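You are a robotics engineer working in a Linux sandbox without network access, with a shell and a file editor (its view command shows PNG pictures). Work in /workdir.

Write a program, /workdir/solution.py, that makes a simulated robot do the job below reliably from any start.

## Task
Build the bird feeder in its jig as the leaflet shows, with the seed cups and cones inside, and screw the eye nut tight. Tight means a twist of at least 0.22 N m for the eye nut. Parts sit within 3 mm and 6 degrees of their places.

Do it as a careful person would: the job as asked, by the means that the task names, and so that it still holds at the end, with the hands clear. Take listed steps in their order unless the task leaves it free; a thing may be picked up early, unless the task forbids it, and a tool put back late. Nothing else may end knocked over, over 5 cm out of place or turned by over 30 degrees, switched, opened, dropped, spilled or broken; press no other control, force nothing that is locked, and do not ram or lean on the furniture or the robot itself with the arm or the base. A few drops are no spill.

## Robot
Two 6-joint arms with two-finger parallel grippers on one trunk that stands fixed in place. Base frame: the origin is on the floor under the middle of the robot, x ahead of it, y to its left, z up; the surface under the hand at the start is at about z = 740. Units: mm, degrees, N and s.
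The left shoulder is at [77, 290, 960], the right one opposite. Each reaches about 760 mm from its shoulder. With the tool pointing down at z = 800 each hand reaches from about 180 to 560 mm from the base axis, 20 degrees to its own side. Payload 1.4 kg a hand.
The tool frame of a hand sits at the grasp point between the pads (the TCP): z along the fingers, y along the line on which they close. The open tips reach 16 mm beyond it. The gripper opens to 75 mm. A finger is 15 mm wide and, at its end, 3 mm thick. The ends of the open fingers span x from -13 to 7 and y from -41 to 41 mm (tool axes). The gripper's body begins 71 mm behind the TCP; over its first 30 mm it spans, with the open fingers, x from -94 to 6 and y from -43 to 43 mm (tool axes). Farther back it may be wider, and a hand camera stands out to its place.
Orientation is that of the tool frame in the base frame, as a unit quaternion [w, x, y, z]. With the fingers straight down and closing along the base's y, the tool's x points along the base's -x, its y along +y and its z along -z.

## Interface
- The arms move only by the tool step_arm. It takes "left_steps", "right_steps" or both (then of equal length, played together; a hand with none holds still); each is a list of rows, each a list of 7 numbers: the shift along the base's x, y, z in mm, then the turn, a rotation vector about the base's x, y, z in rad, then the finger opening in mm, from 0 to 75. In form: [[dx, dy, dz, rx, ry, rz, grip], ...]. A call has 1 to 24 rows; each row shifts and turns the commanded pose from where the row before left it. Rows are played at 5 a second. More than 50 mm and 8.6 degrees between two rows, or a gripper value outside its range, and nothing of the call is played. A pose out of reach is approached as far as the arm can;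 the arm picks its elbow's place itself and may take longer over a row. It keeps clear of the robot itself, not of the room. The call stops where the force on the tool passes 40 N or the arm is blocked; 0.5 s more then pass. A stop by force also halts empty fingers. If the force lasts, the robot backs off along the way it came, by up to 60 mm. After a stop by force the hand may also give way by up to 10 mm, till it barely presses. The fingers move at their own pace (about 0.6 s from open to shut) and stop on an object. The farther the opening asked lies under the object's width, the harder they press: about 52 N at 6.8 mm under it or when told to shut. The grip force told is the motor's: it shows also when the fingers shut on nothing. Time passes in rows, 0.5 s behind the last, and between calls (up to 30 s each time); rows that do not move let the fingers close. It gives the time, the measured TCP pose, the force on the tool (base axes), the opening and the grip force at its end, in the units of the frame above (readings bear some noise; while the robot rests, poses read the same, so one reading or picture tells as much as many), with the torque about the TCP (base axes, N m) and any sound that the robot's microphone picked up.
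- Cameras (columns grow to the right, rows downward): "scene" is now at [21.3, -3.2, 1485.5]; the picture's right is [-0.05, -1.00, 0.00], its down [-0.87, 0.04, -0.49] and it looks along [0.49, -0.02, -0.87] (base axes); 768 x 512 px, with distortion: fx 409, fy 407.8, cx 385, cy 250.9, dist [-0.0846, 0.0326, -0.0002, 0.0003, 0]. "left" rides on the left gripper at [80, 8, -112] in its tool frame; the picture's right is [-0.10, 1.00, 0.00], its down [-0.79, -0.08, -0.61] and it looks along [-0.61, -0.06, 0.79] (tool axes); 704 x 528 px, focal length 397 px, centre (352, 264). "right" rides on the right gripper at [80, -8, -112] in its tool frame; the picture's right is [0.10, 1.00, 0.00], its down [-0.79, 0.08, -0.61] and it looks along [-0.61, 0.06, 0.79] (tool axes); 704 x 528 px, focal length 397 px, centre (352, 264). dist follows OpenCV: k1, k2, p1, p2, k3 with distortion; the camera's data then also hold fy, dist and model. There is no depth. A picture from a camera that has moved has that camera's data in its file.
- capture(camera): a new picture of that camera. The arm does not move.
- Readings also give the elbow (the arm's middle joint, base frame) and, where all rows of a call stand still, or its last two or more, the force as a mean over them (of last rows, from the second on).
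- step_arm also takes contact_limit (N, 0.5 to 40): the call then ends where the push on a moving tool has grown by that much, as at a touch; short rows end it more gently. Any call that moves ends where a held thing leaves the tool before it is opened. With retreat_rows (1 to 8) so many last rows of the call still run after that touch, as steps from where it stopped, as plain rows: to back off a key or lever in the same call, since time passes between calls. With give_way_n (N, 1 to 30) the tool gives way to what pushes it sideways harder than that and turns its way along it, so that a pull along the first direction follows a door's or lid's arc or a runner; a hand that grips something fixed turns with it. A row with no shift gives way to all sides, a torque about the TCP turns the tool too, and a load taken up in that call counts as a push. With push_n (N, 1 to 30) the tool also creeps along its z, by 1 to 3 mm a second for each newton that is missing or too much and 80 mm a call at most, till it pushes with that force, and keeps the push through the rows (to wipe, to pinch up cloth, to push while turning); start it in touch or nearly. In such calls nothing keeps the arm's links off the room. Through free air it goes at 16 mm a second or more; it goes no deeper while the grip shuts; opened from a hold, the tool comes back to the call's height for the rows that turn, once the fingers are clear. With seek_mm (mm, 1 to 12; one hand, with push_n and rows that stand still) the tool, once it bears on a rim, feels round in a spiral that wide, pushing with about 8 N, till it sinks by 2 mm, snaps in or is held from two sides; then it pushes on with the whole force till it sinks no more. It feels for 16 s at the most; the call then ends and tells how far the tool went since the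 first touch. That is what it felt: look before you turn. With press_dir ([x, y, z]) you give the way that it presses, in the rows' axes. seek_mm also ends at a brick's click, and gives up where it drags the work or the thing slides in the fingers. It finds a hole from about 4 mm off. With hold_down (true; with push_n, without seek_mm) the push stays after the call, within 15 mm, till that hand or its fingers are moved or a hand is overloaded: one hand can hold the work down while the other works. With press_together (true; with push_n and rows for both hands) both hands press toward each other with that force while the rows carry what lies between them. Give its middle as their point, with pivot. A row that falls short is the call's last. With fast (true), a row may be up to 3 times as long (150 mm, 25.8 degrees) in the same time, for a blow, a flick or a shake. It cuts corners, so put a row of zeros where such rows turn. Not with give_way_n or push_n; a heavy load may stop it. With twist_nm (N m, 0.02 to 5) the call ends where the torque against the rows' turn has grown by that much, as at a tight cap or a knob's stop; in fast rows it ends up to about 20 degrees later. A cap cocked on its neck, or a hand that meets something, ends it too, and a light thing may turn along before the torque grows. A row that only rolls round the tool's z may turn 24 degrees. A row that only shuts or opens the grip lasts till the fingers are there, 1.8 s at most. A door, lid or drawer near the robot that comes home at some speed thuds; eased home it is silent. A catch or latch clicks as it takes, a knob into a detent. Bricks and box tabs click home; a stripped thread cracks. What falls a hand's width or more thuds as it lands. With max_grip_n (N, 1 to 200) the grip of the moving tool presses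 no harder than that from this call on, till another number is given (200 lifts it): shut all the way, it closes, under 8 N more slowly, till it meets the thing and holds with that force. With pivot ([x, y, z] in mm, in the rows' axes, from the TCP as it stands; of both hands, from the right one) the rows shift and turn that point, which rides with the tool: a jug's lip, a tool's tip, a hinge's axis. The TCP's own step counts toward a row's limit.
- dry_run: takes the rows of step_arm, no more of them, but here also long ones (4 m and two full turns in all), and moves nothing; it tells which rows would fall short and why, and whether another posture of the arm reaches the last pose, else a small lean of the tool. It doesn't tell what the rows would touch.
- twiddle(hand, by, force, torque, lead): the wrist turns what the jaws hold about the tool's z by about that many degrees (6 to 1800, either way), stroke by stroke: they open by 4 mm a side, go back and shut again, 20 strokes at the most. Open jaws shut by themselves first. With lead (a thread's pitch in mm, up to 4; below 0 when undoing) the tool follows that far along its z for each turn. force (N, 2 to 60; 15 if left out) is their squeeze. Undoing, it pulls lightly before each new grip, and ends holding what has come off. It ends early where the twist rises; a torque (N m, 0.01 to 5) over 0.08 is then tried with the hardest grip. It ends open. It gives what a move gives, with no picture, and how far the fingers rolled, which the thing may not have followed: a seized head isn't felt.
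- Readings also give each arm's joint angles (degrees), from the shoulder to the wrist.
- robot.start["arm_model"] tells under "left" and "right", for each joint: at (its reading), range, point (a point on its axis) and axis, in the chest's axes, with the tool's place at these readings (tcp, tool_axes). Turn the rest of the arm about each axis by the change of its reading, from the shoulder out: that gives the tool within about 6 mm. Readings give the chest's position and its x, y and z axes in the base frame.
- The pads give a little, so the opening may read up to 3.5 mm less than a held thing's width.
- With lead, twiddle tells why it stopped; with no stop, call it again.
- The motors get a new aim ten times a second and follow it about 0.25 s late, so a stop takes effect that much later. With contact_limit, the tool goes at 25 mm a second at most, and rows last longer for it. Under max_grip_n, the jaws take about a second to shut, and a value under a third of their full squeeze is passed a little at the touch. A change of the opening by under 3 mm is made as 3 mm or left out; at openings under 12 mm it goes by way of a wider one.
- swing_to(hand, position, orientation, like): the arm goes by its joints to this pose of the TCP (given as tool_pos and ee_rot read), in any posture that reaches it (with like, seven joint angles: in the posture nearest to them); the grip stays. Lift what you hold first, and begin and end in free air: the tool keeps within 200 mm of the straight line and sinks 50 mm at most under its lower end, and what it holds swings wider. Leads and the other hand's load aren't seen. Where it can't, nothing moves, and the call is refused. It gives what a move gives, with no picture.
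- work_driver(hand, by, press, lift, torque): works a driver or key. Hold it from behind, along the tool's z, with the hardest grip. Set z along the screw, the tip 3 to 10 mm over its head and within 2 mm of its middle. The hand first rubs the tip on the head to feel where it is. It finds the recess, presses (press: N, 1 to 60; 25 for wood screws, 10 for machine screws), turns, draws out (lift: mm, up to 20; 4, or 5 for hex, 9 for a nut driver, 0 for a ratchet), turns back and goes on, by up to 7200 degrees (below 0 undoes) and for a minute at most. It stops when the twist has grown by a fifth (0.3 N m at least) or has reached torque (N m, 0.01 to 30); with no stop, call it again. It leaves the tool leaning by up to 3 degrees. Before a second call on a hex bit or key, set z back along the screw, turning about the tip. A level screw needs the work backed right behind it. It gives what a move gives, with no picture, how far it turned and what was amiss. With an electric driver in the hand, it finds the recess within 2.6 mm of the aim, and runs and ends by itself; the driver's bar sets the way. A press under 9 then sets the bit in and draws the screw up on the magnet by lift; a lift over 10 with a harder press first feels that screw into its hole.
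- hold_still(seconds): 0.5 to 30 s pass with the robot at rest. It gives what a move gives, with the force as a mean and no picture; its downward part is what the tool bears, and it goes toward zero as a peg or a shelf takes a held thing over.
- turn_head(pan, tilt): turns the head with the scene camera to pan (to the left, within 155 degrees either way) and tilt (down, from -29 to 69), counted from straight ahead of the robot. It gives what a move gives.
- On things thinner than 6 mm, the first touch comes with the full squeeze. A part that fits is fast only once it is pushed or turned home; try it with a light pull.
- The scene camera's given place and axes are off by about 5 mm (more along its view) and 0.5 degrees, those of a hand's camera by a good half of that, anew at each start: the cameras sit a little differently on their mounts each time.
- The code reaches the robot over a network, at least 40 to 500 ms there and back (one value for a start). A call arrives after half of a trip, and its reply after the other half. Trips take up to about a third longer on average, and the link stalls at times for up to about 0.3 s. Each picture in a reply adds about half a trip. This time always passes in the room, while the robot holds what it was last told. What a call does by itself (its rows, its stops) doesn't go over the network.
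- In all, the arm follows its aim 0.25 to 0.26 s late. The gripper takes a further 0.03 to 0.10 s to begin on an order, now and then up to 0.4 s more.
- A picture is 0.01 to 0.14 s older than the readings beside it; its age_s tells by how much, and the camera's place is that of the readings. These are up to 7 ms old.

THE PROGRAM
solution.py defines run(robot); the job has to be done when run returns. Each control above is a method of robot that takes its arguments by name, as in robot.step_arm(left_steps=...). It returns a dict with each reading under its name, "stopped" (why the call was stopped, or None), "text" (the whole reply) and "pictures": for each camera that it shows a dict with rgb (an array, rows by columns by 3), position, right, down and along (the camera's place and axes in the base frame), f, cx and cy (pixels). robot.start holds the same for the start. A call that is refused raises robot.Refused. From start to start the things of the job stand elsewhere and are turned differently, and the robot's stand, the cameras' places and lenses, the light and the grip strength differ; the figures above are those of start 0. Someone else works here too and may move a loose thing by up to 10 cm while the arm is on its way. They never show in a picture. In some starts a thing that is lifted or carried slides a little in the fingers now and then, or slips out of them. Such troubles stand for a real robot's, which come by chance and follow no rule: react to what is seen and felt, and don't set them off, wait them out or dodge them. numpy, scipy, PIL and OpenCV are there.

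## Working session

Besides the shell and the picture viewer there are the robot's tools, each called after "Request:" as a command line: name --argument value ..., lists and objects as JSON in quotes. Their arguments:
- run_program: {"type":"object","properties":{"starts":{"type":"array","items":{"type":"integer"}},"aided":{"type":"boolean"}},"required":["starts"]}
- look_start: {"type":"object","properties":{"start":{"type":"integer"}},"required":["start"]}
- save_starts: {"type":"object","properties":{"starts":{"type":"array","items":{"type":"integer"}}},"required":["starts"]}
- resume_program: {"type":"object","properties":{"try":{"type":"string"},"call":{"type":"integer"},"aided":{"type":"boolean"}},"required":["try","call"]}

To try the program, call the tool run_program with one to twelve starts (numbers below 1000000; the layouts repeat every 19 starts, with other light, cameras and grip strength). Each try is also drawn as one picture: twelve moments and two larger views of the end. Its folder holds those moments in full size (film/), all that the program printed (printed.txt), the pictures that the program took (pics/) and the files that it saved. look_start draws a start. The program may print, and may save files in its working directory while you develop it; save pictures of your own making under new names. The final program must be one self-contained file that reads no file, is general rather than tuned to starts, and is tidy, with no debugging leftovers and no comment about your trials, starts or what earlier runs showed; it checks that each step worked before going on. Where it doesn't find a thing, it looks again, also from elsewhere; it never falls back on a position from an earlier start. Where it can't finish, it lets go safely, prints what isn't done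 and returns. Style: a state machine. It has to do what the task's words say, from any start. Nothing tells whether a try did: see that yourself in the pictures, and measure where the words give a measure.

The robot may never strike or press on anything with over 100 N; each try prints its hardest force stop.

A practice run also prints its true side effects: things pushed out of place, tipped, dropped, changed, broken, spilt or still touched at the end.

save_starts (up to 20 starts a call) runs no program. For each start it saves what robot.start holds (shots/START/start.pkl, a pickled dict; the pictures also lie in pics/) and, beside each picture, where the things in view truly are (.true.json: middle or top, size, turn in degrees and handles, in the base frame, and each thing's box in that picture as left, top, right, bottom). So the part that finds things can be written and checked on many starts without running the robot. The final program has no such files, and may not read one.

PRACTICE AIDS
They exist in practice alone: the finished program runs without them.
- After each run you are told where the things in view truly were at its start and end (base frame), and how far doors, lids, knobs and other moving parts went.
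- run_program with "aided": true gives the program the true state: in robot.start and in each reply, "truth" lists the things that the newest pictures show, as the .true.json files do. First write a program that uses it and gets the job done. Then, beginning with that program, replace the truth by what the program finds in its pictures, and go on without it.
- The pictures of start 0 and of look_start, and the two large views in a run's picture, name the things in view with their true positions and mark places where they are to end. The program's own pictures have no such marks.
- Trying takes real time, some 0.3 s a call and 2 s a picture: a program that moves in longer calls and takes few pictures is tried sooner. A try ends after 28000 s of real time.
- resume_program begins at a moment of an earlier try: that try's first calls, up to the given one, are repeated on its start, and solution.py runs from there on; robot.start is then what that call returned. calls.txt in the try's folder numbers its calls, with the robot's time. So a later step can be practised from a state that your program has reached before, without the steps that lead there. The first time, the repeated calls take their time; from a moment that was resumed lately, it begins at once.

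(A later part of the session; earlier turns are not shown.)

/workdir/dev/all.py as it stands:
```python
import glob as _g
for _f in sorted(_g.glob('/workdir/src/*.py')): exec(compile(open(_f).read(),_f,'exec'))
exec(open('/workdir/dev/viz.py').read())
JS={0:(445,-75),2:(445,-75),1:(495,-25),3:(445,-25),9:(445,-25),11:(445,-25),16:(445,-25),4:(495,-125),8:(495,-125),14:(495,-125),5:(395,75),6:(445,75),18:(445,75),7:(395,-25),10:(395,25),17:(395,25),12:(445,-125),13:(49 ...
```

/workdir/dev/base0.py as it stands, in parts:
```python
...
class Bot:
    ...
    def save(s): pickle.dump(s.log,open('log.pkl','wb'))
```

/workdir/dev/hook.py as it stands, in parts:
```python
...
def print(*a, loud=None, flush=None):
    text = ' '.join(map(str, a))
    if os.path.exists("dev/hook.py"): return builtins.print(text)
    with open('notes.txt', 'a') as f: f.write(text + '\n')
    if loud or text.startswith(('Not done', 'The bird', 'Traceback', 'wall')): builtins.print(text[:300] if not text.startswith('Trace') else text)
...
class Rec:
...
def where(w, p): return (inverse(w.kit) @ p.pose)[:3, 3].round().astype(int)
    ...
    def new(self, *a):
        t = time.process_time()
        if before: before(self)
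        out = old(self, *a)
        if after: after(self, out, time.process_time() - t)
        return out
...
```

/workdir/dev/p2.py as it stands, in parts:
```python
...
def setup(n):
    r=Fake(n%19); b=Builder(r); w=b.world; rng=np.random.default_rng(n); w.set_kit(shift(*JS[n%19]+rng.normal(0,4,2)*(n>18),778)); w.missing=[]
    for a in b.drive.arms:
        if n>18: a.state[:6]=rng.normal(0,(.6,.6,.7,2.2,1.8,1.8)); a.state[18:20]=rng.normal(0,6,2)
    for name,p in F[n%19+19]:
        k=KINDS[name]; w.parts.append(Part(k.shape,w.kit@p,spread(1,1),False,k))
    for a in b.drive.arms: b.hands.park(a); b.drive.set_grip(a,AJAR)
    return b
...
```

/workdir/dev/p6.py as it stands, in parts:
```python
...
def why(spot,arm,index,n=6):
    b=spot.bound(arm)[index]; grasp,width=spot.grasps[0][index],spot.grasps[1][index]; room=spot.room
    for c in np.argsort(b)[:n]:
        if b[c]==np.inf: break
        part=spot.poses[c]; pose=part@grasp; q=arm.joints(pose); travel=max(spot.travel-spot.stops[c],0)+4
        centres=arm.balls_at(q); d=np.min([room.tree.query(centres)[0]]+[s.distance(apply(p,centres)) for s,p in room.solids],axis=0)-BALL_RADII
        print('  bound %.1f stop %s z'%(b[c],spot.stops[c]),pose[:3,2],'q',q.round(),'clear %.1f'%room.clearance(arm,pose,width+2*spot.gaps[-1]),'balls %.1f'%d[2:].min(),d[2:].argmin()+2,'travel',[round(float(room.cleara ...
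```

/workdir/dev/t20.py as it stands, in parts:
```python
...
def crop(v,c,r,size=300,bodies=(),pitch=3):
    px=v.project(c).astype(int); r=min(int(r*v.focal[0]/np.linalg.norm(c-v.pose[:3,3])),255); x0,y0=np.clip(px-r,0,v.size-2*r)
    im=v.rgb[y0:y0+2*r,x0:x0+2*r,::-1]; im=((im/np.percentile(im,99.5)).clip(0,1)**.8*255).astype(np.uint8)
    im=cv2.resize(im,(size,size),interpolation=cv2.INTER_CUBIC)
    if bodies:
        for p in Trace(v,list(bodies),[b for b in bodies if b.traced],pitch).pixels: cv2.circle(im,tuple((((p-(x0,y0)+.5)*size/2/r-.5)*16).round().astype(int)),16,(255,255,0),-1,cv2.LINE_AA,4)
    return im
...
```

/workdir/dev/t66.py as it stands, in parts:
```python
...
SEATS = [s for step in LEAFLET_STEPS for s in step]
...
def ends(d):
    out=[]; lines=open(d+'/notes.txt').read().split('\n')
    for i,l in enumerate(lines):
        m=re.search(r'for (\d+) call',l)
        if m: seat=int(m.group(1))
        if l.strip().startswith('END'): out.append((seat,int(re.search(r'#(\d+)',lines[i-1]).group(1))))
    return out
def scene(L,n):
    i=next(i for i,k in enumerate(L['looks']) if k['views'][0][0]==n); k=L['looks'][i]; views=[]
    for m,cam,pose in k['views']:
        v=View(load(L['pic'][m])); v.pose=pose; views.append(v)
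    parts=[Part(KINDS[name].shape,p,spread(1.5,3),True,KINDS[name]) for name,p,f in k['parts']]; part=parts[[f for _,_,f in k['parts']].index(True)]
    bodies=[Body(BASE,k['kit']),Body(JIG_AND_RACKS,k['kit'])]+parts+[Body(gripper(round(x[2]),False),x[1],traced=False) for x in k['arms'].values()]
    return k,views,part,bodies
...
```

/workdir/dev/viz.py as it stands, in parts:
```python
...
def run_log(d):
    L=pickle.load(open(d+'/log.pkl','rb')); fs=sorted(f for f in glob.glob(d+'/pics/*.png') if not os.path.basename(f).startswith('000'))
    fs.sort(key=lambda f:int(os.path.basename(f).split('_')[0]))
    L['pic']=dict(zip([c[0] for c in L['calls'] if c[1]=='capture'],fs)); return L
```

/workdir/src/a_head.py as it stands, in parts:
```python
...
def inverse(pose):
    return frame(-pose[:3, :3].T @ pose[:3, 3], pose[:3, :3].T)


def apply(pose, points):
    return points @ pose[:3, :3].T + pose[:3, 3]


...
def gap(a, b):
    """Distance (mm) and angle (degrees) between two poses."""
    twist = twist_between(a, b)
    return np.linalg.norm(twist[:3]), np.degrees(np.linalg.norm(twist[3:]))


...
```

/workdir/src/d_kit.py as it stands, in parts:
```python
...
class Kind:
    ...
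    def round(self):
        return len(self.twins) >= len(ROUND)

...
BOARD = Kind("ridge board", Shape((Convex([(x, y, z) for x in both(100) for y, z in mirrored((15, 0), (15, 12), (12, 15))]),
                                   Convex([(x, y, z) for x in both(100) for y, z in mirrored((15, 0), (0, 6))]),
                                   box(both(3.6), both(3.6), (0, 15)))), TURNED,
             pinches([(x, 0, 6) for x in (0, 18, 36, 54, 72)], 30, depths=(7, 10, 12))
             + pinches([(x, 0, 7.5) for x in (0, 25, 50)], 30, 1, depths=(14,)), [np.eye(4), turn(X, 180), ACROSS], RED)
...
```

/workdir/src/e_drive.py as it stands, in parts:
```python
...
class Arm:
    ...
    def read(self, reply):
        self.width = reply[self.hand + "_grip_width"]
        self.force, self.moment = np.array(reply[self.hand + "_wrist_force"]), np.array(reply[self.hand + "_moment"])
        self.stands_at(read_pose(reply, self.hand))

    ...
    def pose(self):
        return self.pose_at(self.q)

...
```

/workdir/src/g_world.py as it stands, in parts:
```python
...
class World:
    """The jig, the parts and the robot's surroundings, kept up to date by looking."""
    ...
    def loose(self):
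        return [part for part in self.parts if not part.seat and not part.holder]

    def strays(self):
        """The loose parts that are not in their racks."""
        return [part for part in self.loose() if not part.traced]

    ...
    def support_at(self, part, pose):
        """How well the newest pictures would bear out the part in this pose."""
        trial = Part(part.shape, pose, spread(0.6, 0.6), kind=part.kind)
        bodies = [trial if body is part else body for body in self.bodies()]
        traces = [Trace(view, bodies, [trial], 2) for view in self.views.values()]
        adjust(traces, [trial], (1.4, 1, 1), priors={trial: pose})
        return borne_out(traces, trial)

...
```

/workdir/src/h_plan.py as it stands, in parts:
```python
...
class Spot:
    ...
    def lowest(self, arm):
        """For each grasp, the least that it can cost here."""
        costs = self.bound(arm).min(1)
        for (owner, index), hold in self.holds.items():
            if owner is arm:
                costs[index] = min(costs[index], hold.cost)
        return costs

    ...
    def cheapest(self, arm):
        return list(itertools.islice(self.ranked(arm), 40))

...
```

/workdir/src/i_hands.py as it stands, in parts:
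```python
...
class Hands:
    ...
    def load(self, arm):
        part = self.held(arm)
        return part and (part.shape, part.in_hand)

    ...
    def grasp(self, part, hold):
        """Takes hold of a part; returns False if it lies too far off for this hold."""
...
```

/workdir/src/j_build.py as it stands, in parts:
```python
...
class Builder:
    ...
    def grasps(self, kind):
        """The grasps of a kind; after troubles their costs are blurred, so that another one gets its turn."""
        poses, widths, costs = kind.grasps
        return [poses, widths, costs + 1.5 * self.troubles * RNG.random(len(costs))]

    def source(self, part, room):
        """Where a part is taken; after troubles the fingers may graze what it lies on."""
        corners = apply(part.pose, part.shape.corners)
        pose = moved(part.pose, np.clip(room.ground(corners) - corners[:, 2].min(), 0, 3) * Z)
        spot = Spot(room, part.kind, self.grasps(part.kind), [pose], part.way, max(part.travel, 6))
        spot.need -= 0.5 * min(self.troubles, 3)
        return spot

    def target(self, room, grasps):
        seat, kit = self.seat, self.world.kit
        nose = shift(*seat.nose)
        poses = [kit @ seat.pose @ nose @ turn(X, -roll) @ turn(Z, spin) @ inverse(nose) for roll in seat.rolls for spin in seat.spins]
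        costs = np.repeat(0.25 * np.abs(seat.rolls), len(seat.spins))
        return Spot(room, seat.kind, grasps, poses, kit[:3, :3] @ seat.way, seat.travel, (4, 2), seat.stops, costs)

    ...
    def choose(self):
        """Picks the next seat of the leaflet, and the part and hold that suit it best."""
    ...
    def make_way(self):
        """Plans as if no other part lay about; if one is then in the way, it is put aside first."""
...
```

```bash
cd /workdir; cat > dev/t74.py <<'E'
import sys; sys.argv=['x']; __name__='x'; exec(open('/workdir/dev/t66.py').read())
d='runs/027_start144'; L=run_log(d); s,n=[e for e in ends(d) if e[0]==15][0]
k,views,part,bodies=scene(L,n); w=World.__new__(World); w.bodies=lambda:bodies; w.views=dict(enumerate(views))
home=min((k['kit']@SEATS[s].pose@t for t in part.kind.twins),key=lambda p:gap(p,part.pose)[1])
print(w.support_at(part,home),w.support_at(part,part.pose))
E
python3 dev/t74.py; (OMP_NUM_THREADS=1 python3 dev/p2.py "[34]" > /tmp/a.txt 2>&1 & OMP_NUM_THREADS=1 python3 dev/p2.py "[36]" > /tmp/b.txt 2>&1; wait); grep -hE "=====|Trouble|open|Error|Trace|HAND|RELAY|BLOCK|swing" /tmp/a.txt /tmp/b.txt | cut -c1-170
```

```text
0.6552254052300487 0.680049406382227
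===== 34 (495, -75)
   == take seed cup [-213   58  -23] for 4 call 74 cost 14.8 left g [ 4.5  0.  34.7] z [ 0.2 -0.8 -0.6] [ 0.5  0.5 -0.8] stop 0 sl 16 RELAY 13s
   -- set_down seed cup [-212   59    8] for 4 call 82 cost 28.6 left g [-6.   1.4 32.5] z [ 0.2 -0.8 -0.6] [ 0.6  0.2 -0.8] stop 24 sl 15 RELAY 10s
   == take roof slat [ 40 202 -18] for 14 call 288 cost 15.1 right g [30.7  0.  -9.5] z [ 0.8 -0.  -0.6] [0.2 1.  0.1] stop 0.0 sl 22 HANDOVER 8s
   -- hand_over roof slat [ 41 202  15] for 14 call 296 cost 9.2 right g [-31.6  -0.3  10.1] z [ 0.8  0.  -0.6] [ 0.1  0.8 -0.6] stop 0.0 sl 26 HANDOVER 2s
   == take roof slat [ 40 262 -18] for 15 call 318 cost 23.7 left g [-4.6  0.  13.6] z [ 0.3  0.  -0.9] [ 0.6 -0.8 -0.1] stop 0.0 sl 16 HANDOVER 5s
   -- hand_over roof slat [ 40 261  15] for 15 call 324 cost 19.7 left g [-5.9  0.3 13.5] z [ 0.3 -0.  -0.9] [ 0.2 -0.7 -0.7] stop 0.0 sl 40 HANDOVER 5s
Trouble: no way was found to take the ridge board.
Trouble: no way was found to take the ridge board.
Trouble: no ridge board is in sight.
Trouble: no ridge board is in sight.
Trouble: no ridge board is in sight.
Trouble: no ridge board is in sight.
Trouble: no ridge board is in sight.
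Trouble: no ridge board is in sight.
Trouble: no ridge board is in sight.
open 3 calls 380 sim 996 cpu 121
===== 36 (395, 25)
   == take cone [-137  -50  -31] for 2 call 40 cost 2.3 left g [-1.3  0.  26. ] z [-0.  0. -1.] [ 0.  0. -1.] stop 0 sl 26 BLOCKER 7s
   -- set_down cone [-137  -49    2] for 2 call 47 cost 1.6 left g [ 0.6  0.3 27. ] z [-0.  0. -1.] [-0. -0. -1.] stop 0 sl 29 BLOCKER 1s
   == take seed cup [-131   78  -30] for 3 call 72 cost 2.6 left g [-1.9  0.  31. ] z [-0.  0. -1.] [ 0.  0. -1.] stop 0 sl 37 BLOCKER 16s
   -- set_down seed cup [-131   78    3] for 3 call 79 cost 3.0 left g [-1.9 -0.6 30.7] z [-0.  0. -1.] [-0.  0. -1.] stop 0 sl 37 BLOCKER 2s
   == take perch [-128  268  -17] for 3 call 88 cost 14.2 left g [ 1.8 -0.  15. ] z [ 0.1 -0.  -1. ] [ 0.   0.1 -1. ] stop 0 sl 29 RELAY 11s
   -- set_down perch [-127  268   18] for 3 call 94 cost 13.5 left g [-3.  -0.1 12.3] z [ 0.1 -0.  -1. ] [ 0.   0.1 -1. ] stop 3 sl 35 RELAY 9s
   swing 3.9 left 25 10 -80
   swing 2.3 left 25 9.4 -80.6
   swing 4.1 right 30 94.6 4.6
   swing 3.9 left 25 -0.2 -90.2
   swing 4.0 right 30 85.0 -5.0
open 0 calls 647 sim 1437 cpu 178
```

```bash
cd /workdir; (OMP_NUM_THREADS=1 python3 dev/p2.py "[35,37,38]" > /tmp/a.txt 2>&1 &) ; cat > dev/t75.py <<'E'
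__name__='x'; exec(open('/workdir/dev/p6.py').read())
def jump(n,k):
    b=setup(n); w=b.world
    for seat in SEATS[:k]:
        p=min([p for p in w.loose() if p.kind is seat.kind],key=lambda p:abs(where(w,p)[:2]).max()); p.seat,p.pose,p.traced=seat,w.kit@seat.pose,True
    b.seat=SEATS[k]; return b
if sys.argv[0].endswith('t75.py'):
  b=jump(34,17); w=b.world; part=[p for p in w.loose() if p.kind is BOARD][0]; print(w.kit[:3,3]); print(inverse(w.kit)@part.pose, apply(part.pose,np.array([[100,0,0],[-100,0,0.]])))
  room=w.room(None,[part,*w.strays()]); s=b.source(part,room); t=b.target(room,b.grasps(BOARD))
  for arm in b.drive.arms:
    lo=s.lowest(arm)+s.grasps[2]; print(arm.hand,np.sort(lo)[:8], np.sort(t.lowest(arm))[:5])
    for i in np.argsort(lo)[:4]:
        print(i, s.grasps[0][i][:3,3], s.grasps[0][i][:3,2]); why(s,arm,i,1)
    print(len(s.cheapest(arm)),len(t.cheapest(arm)),[(round(c,1),h.grasp[:3,3].round()) for c,h in s.cheapest(arm)[:5]])
E
OMP_NUM_THREADS=1 python3 dev/t75.py
```

```text
[494.84 -80.03 778.  ]
[[  1.    -0.01   0.05  48.16]
 [ -0.02  -0.98   0.21 384.09]
 [  0.05  -0.21  -0.98 -17.42]
 [  0.     0.     0.     1.  ]] [[642.87 302.45 765.35]
 [443.13 305.67 755.8 ]]
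left [2.31 2.31 2.47 2.47 2.64 2.79 2.79 2.86] [1.73 1.74 1.75 1.81 1.82]
91 [-2.18  0.   -5.8 ] [0.17 0.   0.98]
  bound 1.1 stop 0 z [ 0.22  0.21 -0.95] q [  2.  56.  69.  42. 103.  -0.] clear -0.1 balls 52.9 12 travel [0.7, 5.7, 10.7] False
131 [ 2.18  0.   -5.8 ] [-0.17  0.    0.98]
  bound 1.1 stop 0 z [ 0.22  0.21 -0.95] q [  2.  56.  69.  42. 103.  -0.] clear -0.1 balls 52.9 12 travel [0.7, 5.7, 10.7] False
129 [ 4.2   0.   -5.24] [-0.34  0.    0.94]
  bound 1.3 stop 0 z [ 0.39  0.19 -0.9 ] q [  2.  47.  88.  22. 103.  -2.] clear -0.9 balls 64.3 2 travel [-0.0, 5.0, 10.0] False
93 [-4.2   0.   -5.24] [0.34 0.   0.94]
  bound 1.3 stop 0 z [ 0.39  0.19 -0.9 ] q [  2.  47.  88.  22. 103.  -2.] clear -0.9 balls 64.3 2 travel [-0.0, 5.0, 10.0] False
0 40 []
right [inf inf inf inf inf inf inf inf] [1.03 1.05 1.05 1.05 1.06]
0 [ 1.1  0.  -1. ] [0. 0. 1.]
1 [-1.1  0.  -1. ] [0. 0. 1.]
2 [-0.13  0.   -1.08] [0.17 0.   0.98]
3 [-2.3  0.  -0.7] [0.17 0.   0.98]
0 40 []
```

```bash
cd /workdir; ls shots/15 shots/15/pics; python3 - <<'E'
import json,glob
from PIL import Image
ims=[]
for f in sorted(glob.glob('/workdir/shots/15/pics/*.true.json')):
    J=json.load(open(f))
    for t in (J if isinstance(J,list) else J.get('things',J)):
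        if 'board' in str(t):
            print(f[-22:],t); b=t['box']; im=Image.open(f.replace('.true.json','.png')); cx,cy=(b[0]+b[2])//2,(b[1]+b[3])//2
            ims.append(im.crop((cx-90,cy-90,cx+90,cy+90)).resize((540,540),Image.LANCZOS))
W=Image.new('RGB',(540*len(ims),540))
for i,m in enumerate(ims): W.paste(m,(540*i,0))
W.save('/workdir/pics/z.png')
E
cat > dev/t76.py <<'E'
import sys; sys.argv=['x']; exec(open('/workdir/dev/t75.py').read())
for tr in (1,2,3):
    b=jump(34,17); b.troubles=tr; b.world.lose=lambda p:None
    try: b.choose()==b.make_way and b.make_way()
    except Trouble as t: print(tr,t)
E
OMP_NUM_THREADS=1 python3 dev/t76.py
```

```text
shots/15:
pics
start.pkl

shots/15/pics:
000_left.json
000_left.png
000_left.true.json
000_right.json
000_right.png
000_right.true.json
000_scene.json
000_scene.png
000_scene.true.json
ics/000_left.true.json {'name': 'ridge board', 'centre': [535.0, 307.0, 764.0], 'size': [200.0, 30.0, 15.0], 'yaw': 0.0, 'tilt': 0, 'foot_top_z': [756.0, 771.0], 'box': [537, 201, 596, 305]}
cs/000_right.true.json {'name': 'ridge board', 'centre': [535.0, 307.0, 764.0], 'size': [200.0, 30.0, 15.0], 'yaw': 0.0, 'tilt': 0, 'foot_top_z': [756.0, 771.0], 'box': [637, 314, 704, 397]}
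cs/000_scene.true.json {'name': 'ridge board', 'centre': [535.0, 307.0, 764.0], 'size': [200.0, 30.0, 15.0], 'yaw': 0.0, 'tilt': 0, 'foot_top_z': [756.0, 771.0], 'box': [241, 203, 267, 273]}
1 no way was found to take the ridge board
2 no way was found to take the ridge board
3 no way was found to take the ridge board
```

View /workdir/pics/z.png

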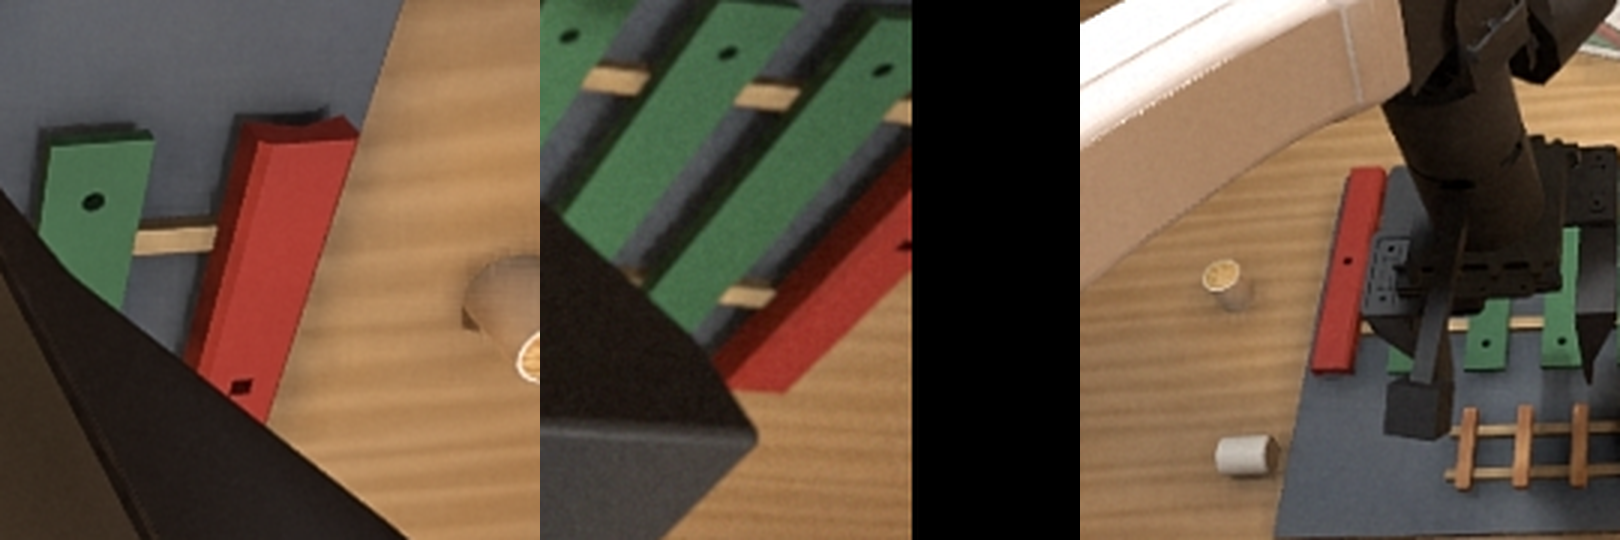

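```bash
cd /workdir && grep -E "=====|Trouble|open|Trace" /tmp/a.txt | head -30; ls src dev | head -150; wc -l src/*.py; ps aux | grep python | head
```

```text
dev:
all.py
ba.py
base0.py
base1.py
cam.py
cat.py
e70.py
e71.py
ed.py
fake.py
finger.pkl
fitpar.py
found_a.pkl
found_b.pkl
hook.py
jl.py
kin.py
ks.py
mk.sh
model.py
mos.py
p1.py
p2.py
p3.py
p4.py
p5.py
p6.py
p7.py
par5.pkl
plot.py
poses5.pkl
sm.sh
st.py
sv.py
t1.py
t10.py
t11.py
t12.py
t13.py
t14.py
t15.py
t16.py
t17.py
t18.py
t19.py
t2.py
t20.py
t21.py
t22.py
t23.py
t24.py
t25.py
t26.py
t27.py
t28.py
t29.py
t3.py
t30.py
t31.py
t32.py
t33.py
t34.py
t35.py
t36.py
t37.py
t38.py
t39.py
t4.py
t40.py
t41.py
t42.py
t43.py
t44.py
t45.py
t46.py
t47.py
t48.py
t49.py
t5.py
t50.py
t51.py
t52.py
t53.py
t54.py
t55.py
t56.py
t57.py
t58.py
t59.py
t6.py
t60.py
t61.py
t62.py
t63.py
t64.py
t65.py
t66.py
t7.py
t70.py
t71.py
t72.py
t73.py
t74.py
t75.py
t76.py
t8.py
t9.py
viz.py
x1.py
x10.py
x11.py
x12.py
x13.py
x14.py
x2.py
x3.py
x4.py
x5.py
x6.py
x7.py
x8.py
x9.py
xb.py
zoom.py

src:
a_head.py
b_shapes.py
c_arm.py
d_kit.py
e_drive.py
f_vision.py
g_find.py
g_world.py
h_plan.py
i_hands.py
j_build.py
   103 src/a_head.py
   169 src/b_shapes.py
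   127 src/c_arm.py
   196 src/d_kit.py
   207 src/e_drive.py
   246 src/f_vision.py
   315 src/g_find.py
   292 src/g_world.py
   382 src/h_plan.py
   526 src/i_hands.py
   351 src/j_build.py
  2914 total
agent     2097  0.0  0.0   4320  2608 ?        S    02:51   0:00 grep python
```

```bash
cd /workdir && cat src/j_build.py
```

```text
# ---------------------------------------------------------------- the job

def survey_pose(target):
    x = 0.5 * target[0] + 110
    tilt = np.degrees(np.arctan2(target[0] - x + 95, 380)) - 20
    return shift(x, target[1], 980) @ turn(Y, 180 - tilt)


class Builder:
    """The state machine; each state does one thing and returns the next state."""

    MOST_TROUBLES, MOST_ROUNDS, MOST_STROKES, MOST_SECONDS = 8, 30, 60, 3300

    def __init__(self, robot):
        self.robot = robot
        self.drive = Drive(robot)
        self.world = World(robot, self.drive)
        self.hands = Hands(self.drive, self.world)
        self.seat = self.part = self.leg = self.fitting = self.screwing = self.blocked = self.just_seen = None
        self.scans, self.troubles, self.rounds, self.strokes, self.tight = [], 0, 0, 0, False

    def run(self, state):
        while state:
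            try:
                state = state() if self.drive.time < self.MOST_SECONDS else self.finish()
            except (Trouble, self.robot.Refused) as trouble:
                print(f"Trouble: {trouble}.")
                self.troubles += 1
                if self.leg:
                    self.leg.first.arm.handicap += 0.7
                state = self.recover if self.troubles <= self.MOST_TROUBLES else self.finish

    def open_seats(self):
        taken = [part.seat for part in self.world.parts]
        return [seat for step in LEAFLET_STEPS for seat in step if seat not in taken]

    # ---- finding things

    def wake(self):
        self.hands.park_both()
        for pan, tilt in ((0, 60), (0, 52), (15, 60), (-15, 60), (0, 68)):
            if self.world.find_kit(self.world.capture("scene")):
                for arm in self.drive.arms:
                    self.world.calibrate_mount(arm)
                return self.survey
            self.robot.turn_head(pan=pan, tilt=tilt)
        print("The jig was not found.")
        return self.finish

    def table_places(self, step):
        places = apply(self.world.kit, np.array(list(itertools.product(range(-215, 160, step), range(-560, 560, step), [0]))))
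        floor = self.world.floor()
        return np.c_[places[:, :2], floor.heights[floor.cells(places)] + 10]

    def scan_from(self, arm):
        self.world.look([arm])
        self.scans.append(self.world.scan(self.world.views[arm], arm.hand))

    def survey(self):
        """Looks over the whole table."""
        world, hands = self.world, self.hands
        hands.park_both()
        view = world.capture("scene")
        view.cov = spread(8, 1.5)
        world.locate(view, world.bodies())
        self.scans = [world.scan(view, "scene")]
        for arm, x in itertools.product(self.drive.arms, (-110, 100)):
            if hands.try_go(arm, survey_pose(apply(world.kit, np.array([x, -SIDE[arm.hand] * 280, 0])))):
                self.scan_from(arm)
        world.confirm(self.scans)
        return self.search

    def search(self):
        """Looks for the missing parts in the pictures; then also from nearby, where one may be or least has been seen."""
        world, places, visited = self.world, self.table_places(20), np.zeros((0, 3))
        for attempt in range(10):
            guess = world.take_stock(self.scans, self.table_places(5), 1 + 8 * (attempt % 2), max(2 - 0.15 * attempt, 1.5))
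            if not world.missing:
                break
            neighbours = np.linalg.norm(places[:, None, :2] - places[:, :2], axis=2) < 70
            unseen = neighbours @ np.exp(-2 * sum(scan.sharpness(places) for scan in self.scans))
            targets = ([apply(guess.pose, guess.shape.centre)] if guess else []) + list(places[np.argsort(-unseen)])
            target = next(each for each in targets if np.linalg.norm(visited - each, axis=1).min(initial=np.inf) > 60)
            visited = np.vstack([visited, target])
            for arm in self.drive.arms[::1 if target[1] > 0 else -1]:
                if self.hands.watch(arm, target + SPHERE[:40] * (30, 30, 4), Z, distances=(230, 300, 380)):
                    self.scan_from(arm)
                    break
        self.scans = []
        return self.choose

    # ---- planning

    def grasps(self, kind):
        """The grasps of a kind; after troubles their costs are blurred, so that another one gets its turn."""
        poses, widths, costs = kind.grasps
        return [poses, widths, costs + 1.5 * self.troubles * RNG.random(len(costs))]

    def source(self, part, room):
        """Where a part is taken; after troubles the fingers may graze what it lies on."""
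        corners = apply(part.pose, part.shape.corners)
        pose = moved(part.pose, np.clip(room.ground(corners) - corners[:, 2].min(), 0, 3) * Z)
        spot = Spot(room, part.kind, self.grasps(part.kind), [pose], part.way, max(part.travel, 6))
        spot.need -= 0.5 * min(self.troubles, 3)
        return spot

    def target(self, room, grasps):
        seat, kit = self.seat, self.world.kit
        nose = shift(*seat.nose)
        poses = [kit @ seat.pose @ nose @ turn(X, -roll) @ turn(Z, spin) @ inverse(nose) for roll in seat.rolls for spin in seat.spins]
        costs = np.repeat(0.25 * np.abs(seat.rolls), len(seat.spins))
        return Spot(room, seat.kind, grasps, poses, kit[:3, :3] @ seat.way, seat.travel, (4, 2), seat.stops, costs)

    def free_places(self, part, rests=None):
        """Where the part can be laid without being in the way of the perches or of the part that it has blocked."""
        kit = self.world.kit
        kept = [Body(PERCH.shape, kit @ moved(seat.pose, -40 * seat.way)) for seat in self.open_seats() if seat.kind is PERCH]
        places = self.world.floor([part], kept).free_places(part.kind, rests or part.kind.rests, kit)
        return [(cost + self.rounds * RNG.random(), pose) for cost, pose in places
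                if not self.blocked or self.nearness(self.blocked, Body(part.shape, pose)) > 20]

    def nearness(self, leg, body):
        return min(hold.nearness(self.seat.kind.shape, body) for hold in (leg.first, leg.last))

    def candidates(self):
        """The loose parts that suit the seat, the nearest to the jig first.

        That one is the only choice if it lies on the jig, or is a slat, which the growing roof would shut in.
        """
        offsets = {part: abs((inverse(self.world.kit) @ part.pose)[:2, 3]).max()
                   for part in self.world.loose() if part.kind is self.seat.kind}
        parts = sorted(offsets, key=offsets.get)
        return parts[:1] if parts and (offsets[parts[0]] < 110 or parts[0].kind is SLAT and self.troubles < 3) else parts

    def detour(self, part, source, room, target):
        """A first leg for a part that no hand can bring straight to its seat: to the other hand, or to the mat."""
        arms = self.drive.arms
        finders = (lambda: best_relay(arms, source, room, self.free_places(part), target),
                   lambda: best_handover(arms, source, room, target))
        return next(filter(None, (finder() for finder in finders[::-1 if part.kind.long else 1])), None)

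    def choose(self):
        """Picks the next seat of the leaflet, and the part and hold that suit it best."""
        world, arms, seats = self.world, self.drive.arms, self.open_seats()
        if not seats:
            return self.reach_nut
        if seats[0] is not self.seat:
            self.seat, self.troubles, self.rounds = seats[0], 0, 0
            arms[0].handicap = arms[1].handicap = 0.0
        self.count_round()
        self.blocked, self.leg, world.margin = None, None, 3.0 / (1 + self.troubles)
        parts = self.candidates()
        if not parts:
            raise Trouble(f"no {self.seat.kind.name} is in sight")
        target = self.target(world.room(None, parts if len(parts) == 1 else ()), self.grasps(self.seat.kind))
        for part in parts:
            leg = best_transfer(arms, self.source(part, world.room(None, [part])), target, self.leg.cost - 5 if self.leg else 22)
            if leg:
                self.part, self.leg = part, leg
        return self.take if self.leg and self.leg.cost < 9 else self.make_way

    def make_way(self):
        """Plans as if no other part lay about; if one is then in the way, it is put aside first."""
        world, arms, direct = self.world, self.drive.arms, self.leg
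        rooms = [world.room(None, [part, *world.strays()]) for part in self.candidates()]
        options = [(part, self.source(part, room), room) for part, room in zip(self.candidates(), rooms)]
        target = self.target(rooms[0], self.grasps(self.seat.kind))
        finders = (lambda part, source, room: best_transfer(arms, source, target, direct.cost - 4 if direct else 22),
                   lambda part, source, room: self.detour(part, source, room, target),
                   lambda part, source, room: best_relay(arms, source, room, self.free_places(part)))
        plans = ((finder(*option), option[0]) for finder in finders[:1 if direct else 3] for option in options)
        leg, part = next((plan for plan in plans if plan[0]), (direct, self.part))
        if not leg:
            for part, _, _ in options:
                if self.troubles % 2 and part in world.strays() and not self.at_seat(part):
                    world.lose(part)
            raise Trouble(f"no way was found to take the {self.seat.kind.name}")
        blockers = [other for other in world.strays() if other is not part and self.nearness(leg, other) < world.margin + 1]
        if leg is direct or not blockers:
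            self.leg, self.part = leg, part
            return self.take
        self.blocked = leg
        for blocker in blockers:
            room = world.room(None, [blocker])
            aside = best_relay(arms, self.source(blocker, room), room, self.free_places(blocker))
            if aside:
                self.leg, self.part = aside, blocker
                return self.take
        self.blocked = None
        if not direct:
            raise Trouble(f"the {blockers[0].kind.name} is in the way and can't be moved")
        return self.take

    def at_seat(self, part):
        middles = [apply(pose, part.shape.centre) for pose in (part.pose, self.world.kit @ self.seat.pose)]
        return np.linalg.norm(middles[0] - middles[1]) < 12

    def count_round(self):
        self.rounds += 1
        if self.rounds > self.MOST_ROUNDS:
            self.troubles = self.MOST_TROUBLES
            raise Trouble(f"the {self.seat.kind.name} gets no nearer to its seat")

    def carry(self):
        """Decides where the part in hand goes next, as it is truly held."""
        self.count_round()
        part, arms = self.part, self.drive.arms
        room = self.world.room(None, [part])
        held, self.leg = InHand(part, arms), None
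        if not self.blocked and self.troubles % 3 != 2:
            self.leg = best_transfer(arms, held, self.target(room, held.grasps), 40)
            if self.leg:
                return self.fit
            self.leg = self.detour(part, held, room, self.target(room, self.grasps(part.kind)))
        self.leg = self.leg or self.way_down(part)
        return self.hand_over if self.leg.taker else self.set_down

    def way_down(self, part):
        """A leg that ends with a held part on the mat; if it can't be laid in a way that it rests in, then as it hangs."""
        arms, room = self.drive.arms, self.world.room(None, [part])
        for rests in (part.kind.rests, [frame(axes=part.pose[:3, :3])]):
            leg = best_relay(arms, InHand(part, arms), room, self.free_places(part, rests))
            if leg:
                return leg
        raise Trouble(f"the {part.kind.name} can't be put anywhere as it is held")

    # ---- doing

    def take(self):
        hold, noted = self.leg.first, self.part.pose
        if self.part in self.world.strays() and self.part is not self.just_seen:
            self.hands.inspect(self.part, hold.arm)
            self.just_seen = self.part
            if max(gap(noted, self.part.pose)) > 6:
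                return self.choose
        if not self.hands.grasp(self.part, hold):
            self.drive.set_grip(hold.arm, AJAR)
            return self.choose
        self.hands.lift(self.part, hold)
        return self.carry

    def hand_over(self):
        self.hands.hand_over(self.part, self.leg.second, self.leg.taker)
        return self.carry

    def set_down(self):
        self.hands.set_down(self.part, self.leg.second)
        self.troubles += self.troubles % 3 == 2
        return self.choose

    def fit(self):
        part, hold = self.part, self.leg.second
        eyes = self.hands.bring(part, hold, self.world.kit[:3, :3] @ self.seat.way)
        self.hands.see(eyes, part)
        if part.kind is CUP:
            self.world.sort_ends(part)
        if max(gap(hold.grasp, inverse(part.in_hand))) > 4 or not self.hands.has_room(part, hold):
            return self.carry
        self.fitting = Fitting(self.hands, part, self.seat, hold, eyes)
        self.fitting.run()
        part.travel, part.way = self.seat.travel, self.fitting.way
        self.hands.let_go(part, hold)
        return self.check

    def check(self):
        if not self.fitting.seated():
            raise Trouble(f"the {self.part.kind.name} is not quite in its seat")
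        self.drive.set_grip(self.fitting.arm, AJAR)
        print(f"Put in: {self.part.kind.name}.")
        return self.choose

    def reach_nut(self):
        nut = next(part for part in self.world.parts if part.kind is NUT)
        self.screwing = Screwing(self.hands, nut)
        self.screwing.plan_run_down()
        return self.run_down

    def count_stroke(self):
        self.strokes += 1
        if self.strokes > self.MOST_STROKES:
            self.troubles = self.MOST_TROUBLES
            raise Trouble("the eye nut does not get tight")

    def run_down(self):
        self.count_stroke()
        return self.run_down if self.screwing.run_down() else self.tighten

    def tighten(self):
        self.count_stroke()
        twists = self.screwing.tighten()
        if twists[-1] >= Screwing.TIGHT:
            return self.check_nut
        if len(twists) < 20 or np.mean(twists[-6:]) > Screwing.SLACK:
            return self.tighten
        self.screwing.plan_run_down()
        return self.run_down

    def check_nut(self):
        if self.screwing.height() > NUT_HOME + 4:
            raise Trouble("the eye nut binds before it is down")
        self.tight = True
        print("The eye nut is tight.")
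        return self.finish

    # ---- ending

    def back_out(self, arm):
        """Gets a hand into free air; it keeps the part that it holds."""
        part = self.hands.held(arm)
        if part and arm.width < EMPTY:
            self.world.lose(part)
        elif not part and arm.grip == 0:
            self.drive.set_grip(arm, arm.width + 14)
        self.hands.leave(arm)
        if not self.hands.held(arm):
            self.drive.set_grip(arm, AJAR)

    def recover(self):
        """Goes on from what the hands still hold, or else from a new look at the table."""
        for arm in self.drive.arms:
            self.back_out(arm)
        return self.carry if self.part and self.part.holder else self.survey if self.world.kit is not None else self.wake

    def lay_aside(self, arm):
        part = self.hands.held(arm)
        if part:
            self.hands.set_down(part, self.way_down(part).second)

    def lower(self, arm):
        """Lowers a part that could not be laid aside till it touches, and opens the hand."""
        part = self.hands.held(arm)
        if part:
            self.hands.exits[arm] = [arm.pose]
            with contextlib.suppress(Trouble):
                self.drive.line(arm, moved(arm.pose, (TABLE_HEIGHT - arm.pose[2, 3]) * Z), contact_limit=10)
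            self.world.lose(part)
            self.back_out(arm)

    def finish(self):
        """Leaves the hands empty and clear of the feeder, and tells what is not done."""
        self.blocked = None
        for action, arm in itertools.product((self.back_out, self.lay_aside, self.lower, self.hands.park, self.hands.park), self.drive.arms):
            try:
                action(arm)
            except (Trouble, self.robot.Refused) as trouble:
                print(f"Trouble: {trouble}.")
        left = [f"put in the {seat.kind.name}" for seat in self.open_seats()] + ["tighten the eye nut"] * (not self.tight)
        print("Not done: " + "; ".join(left) + "." if left else "The bird feeder is built.")
        return None
```

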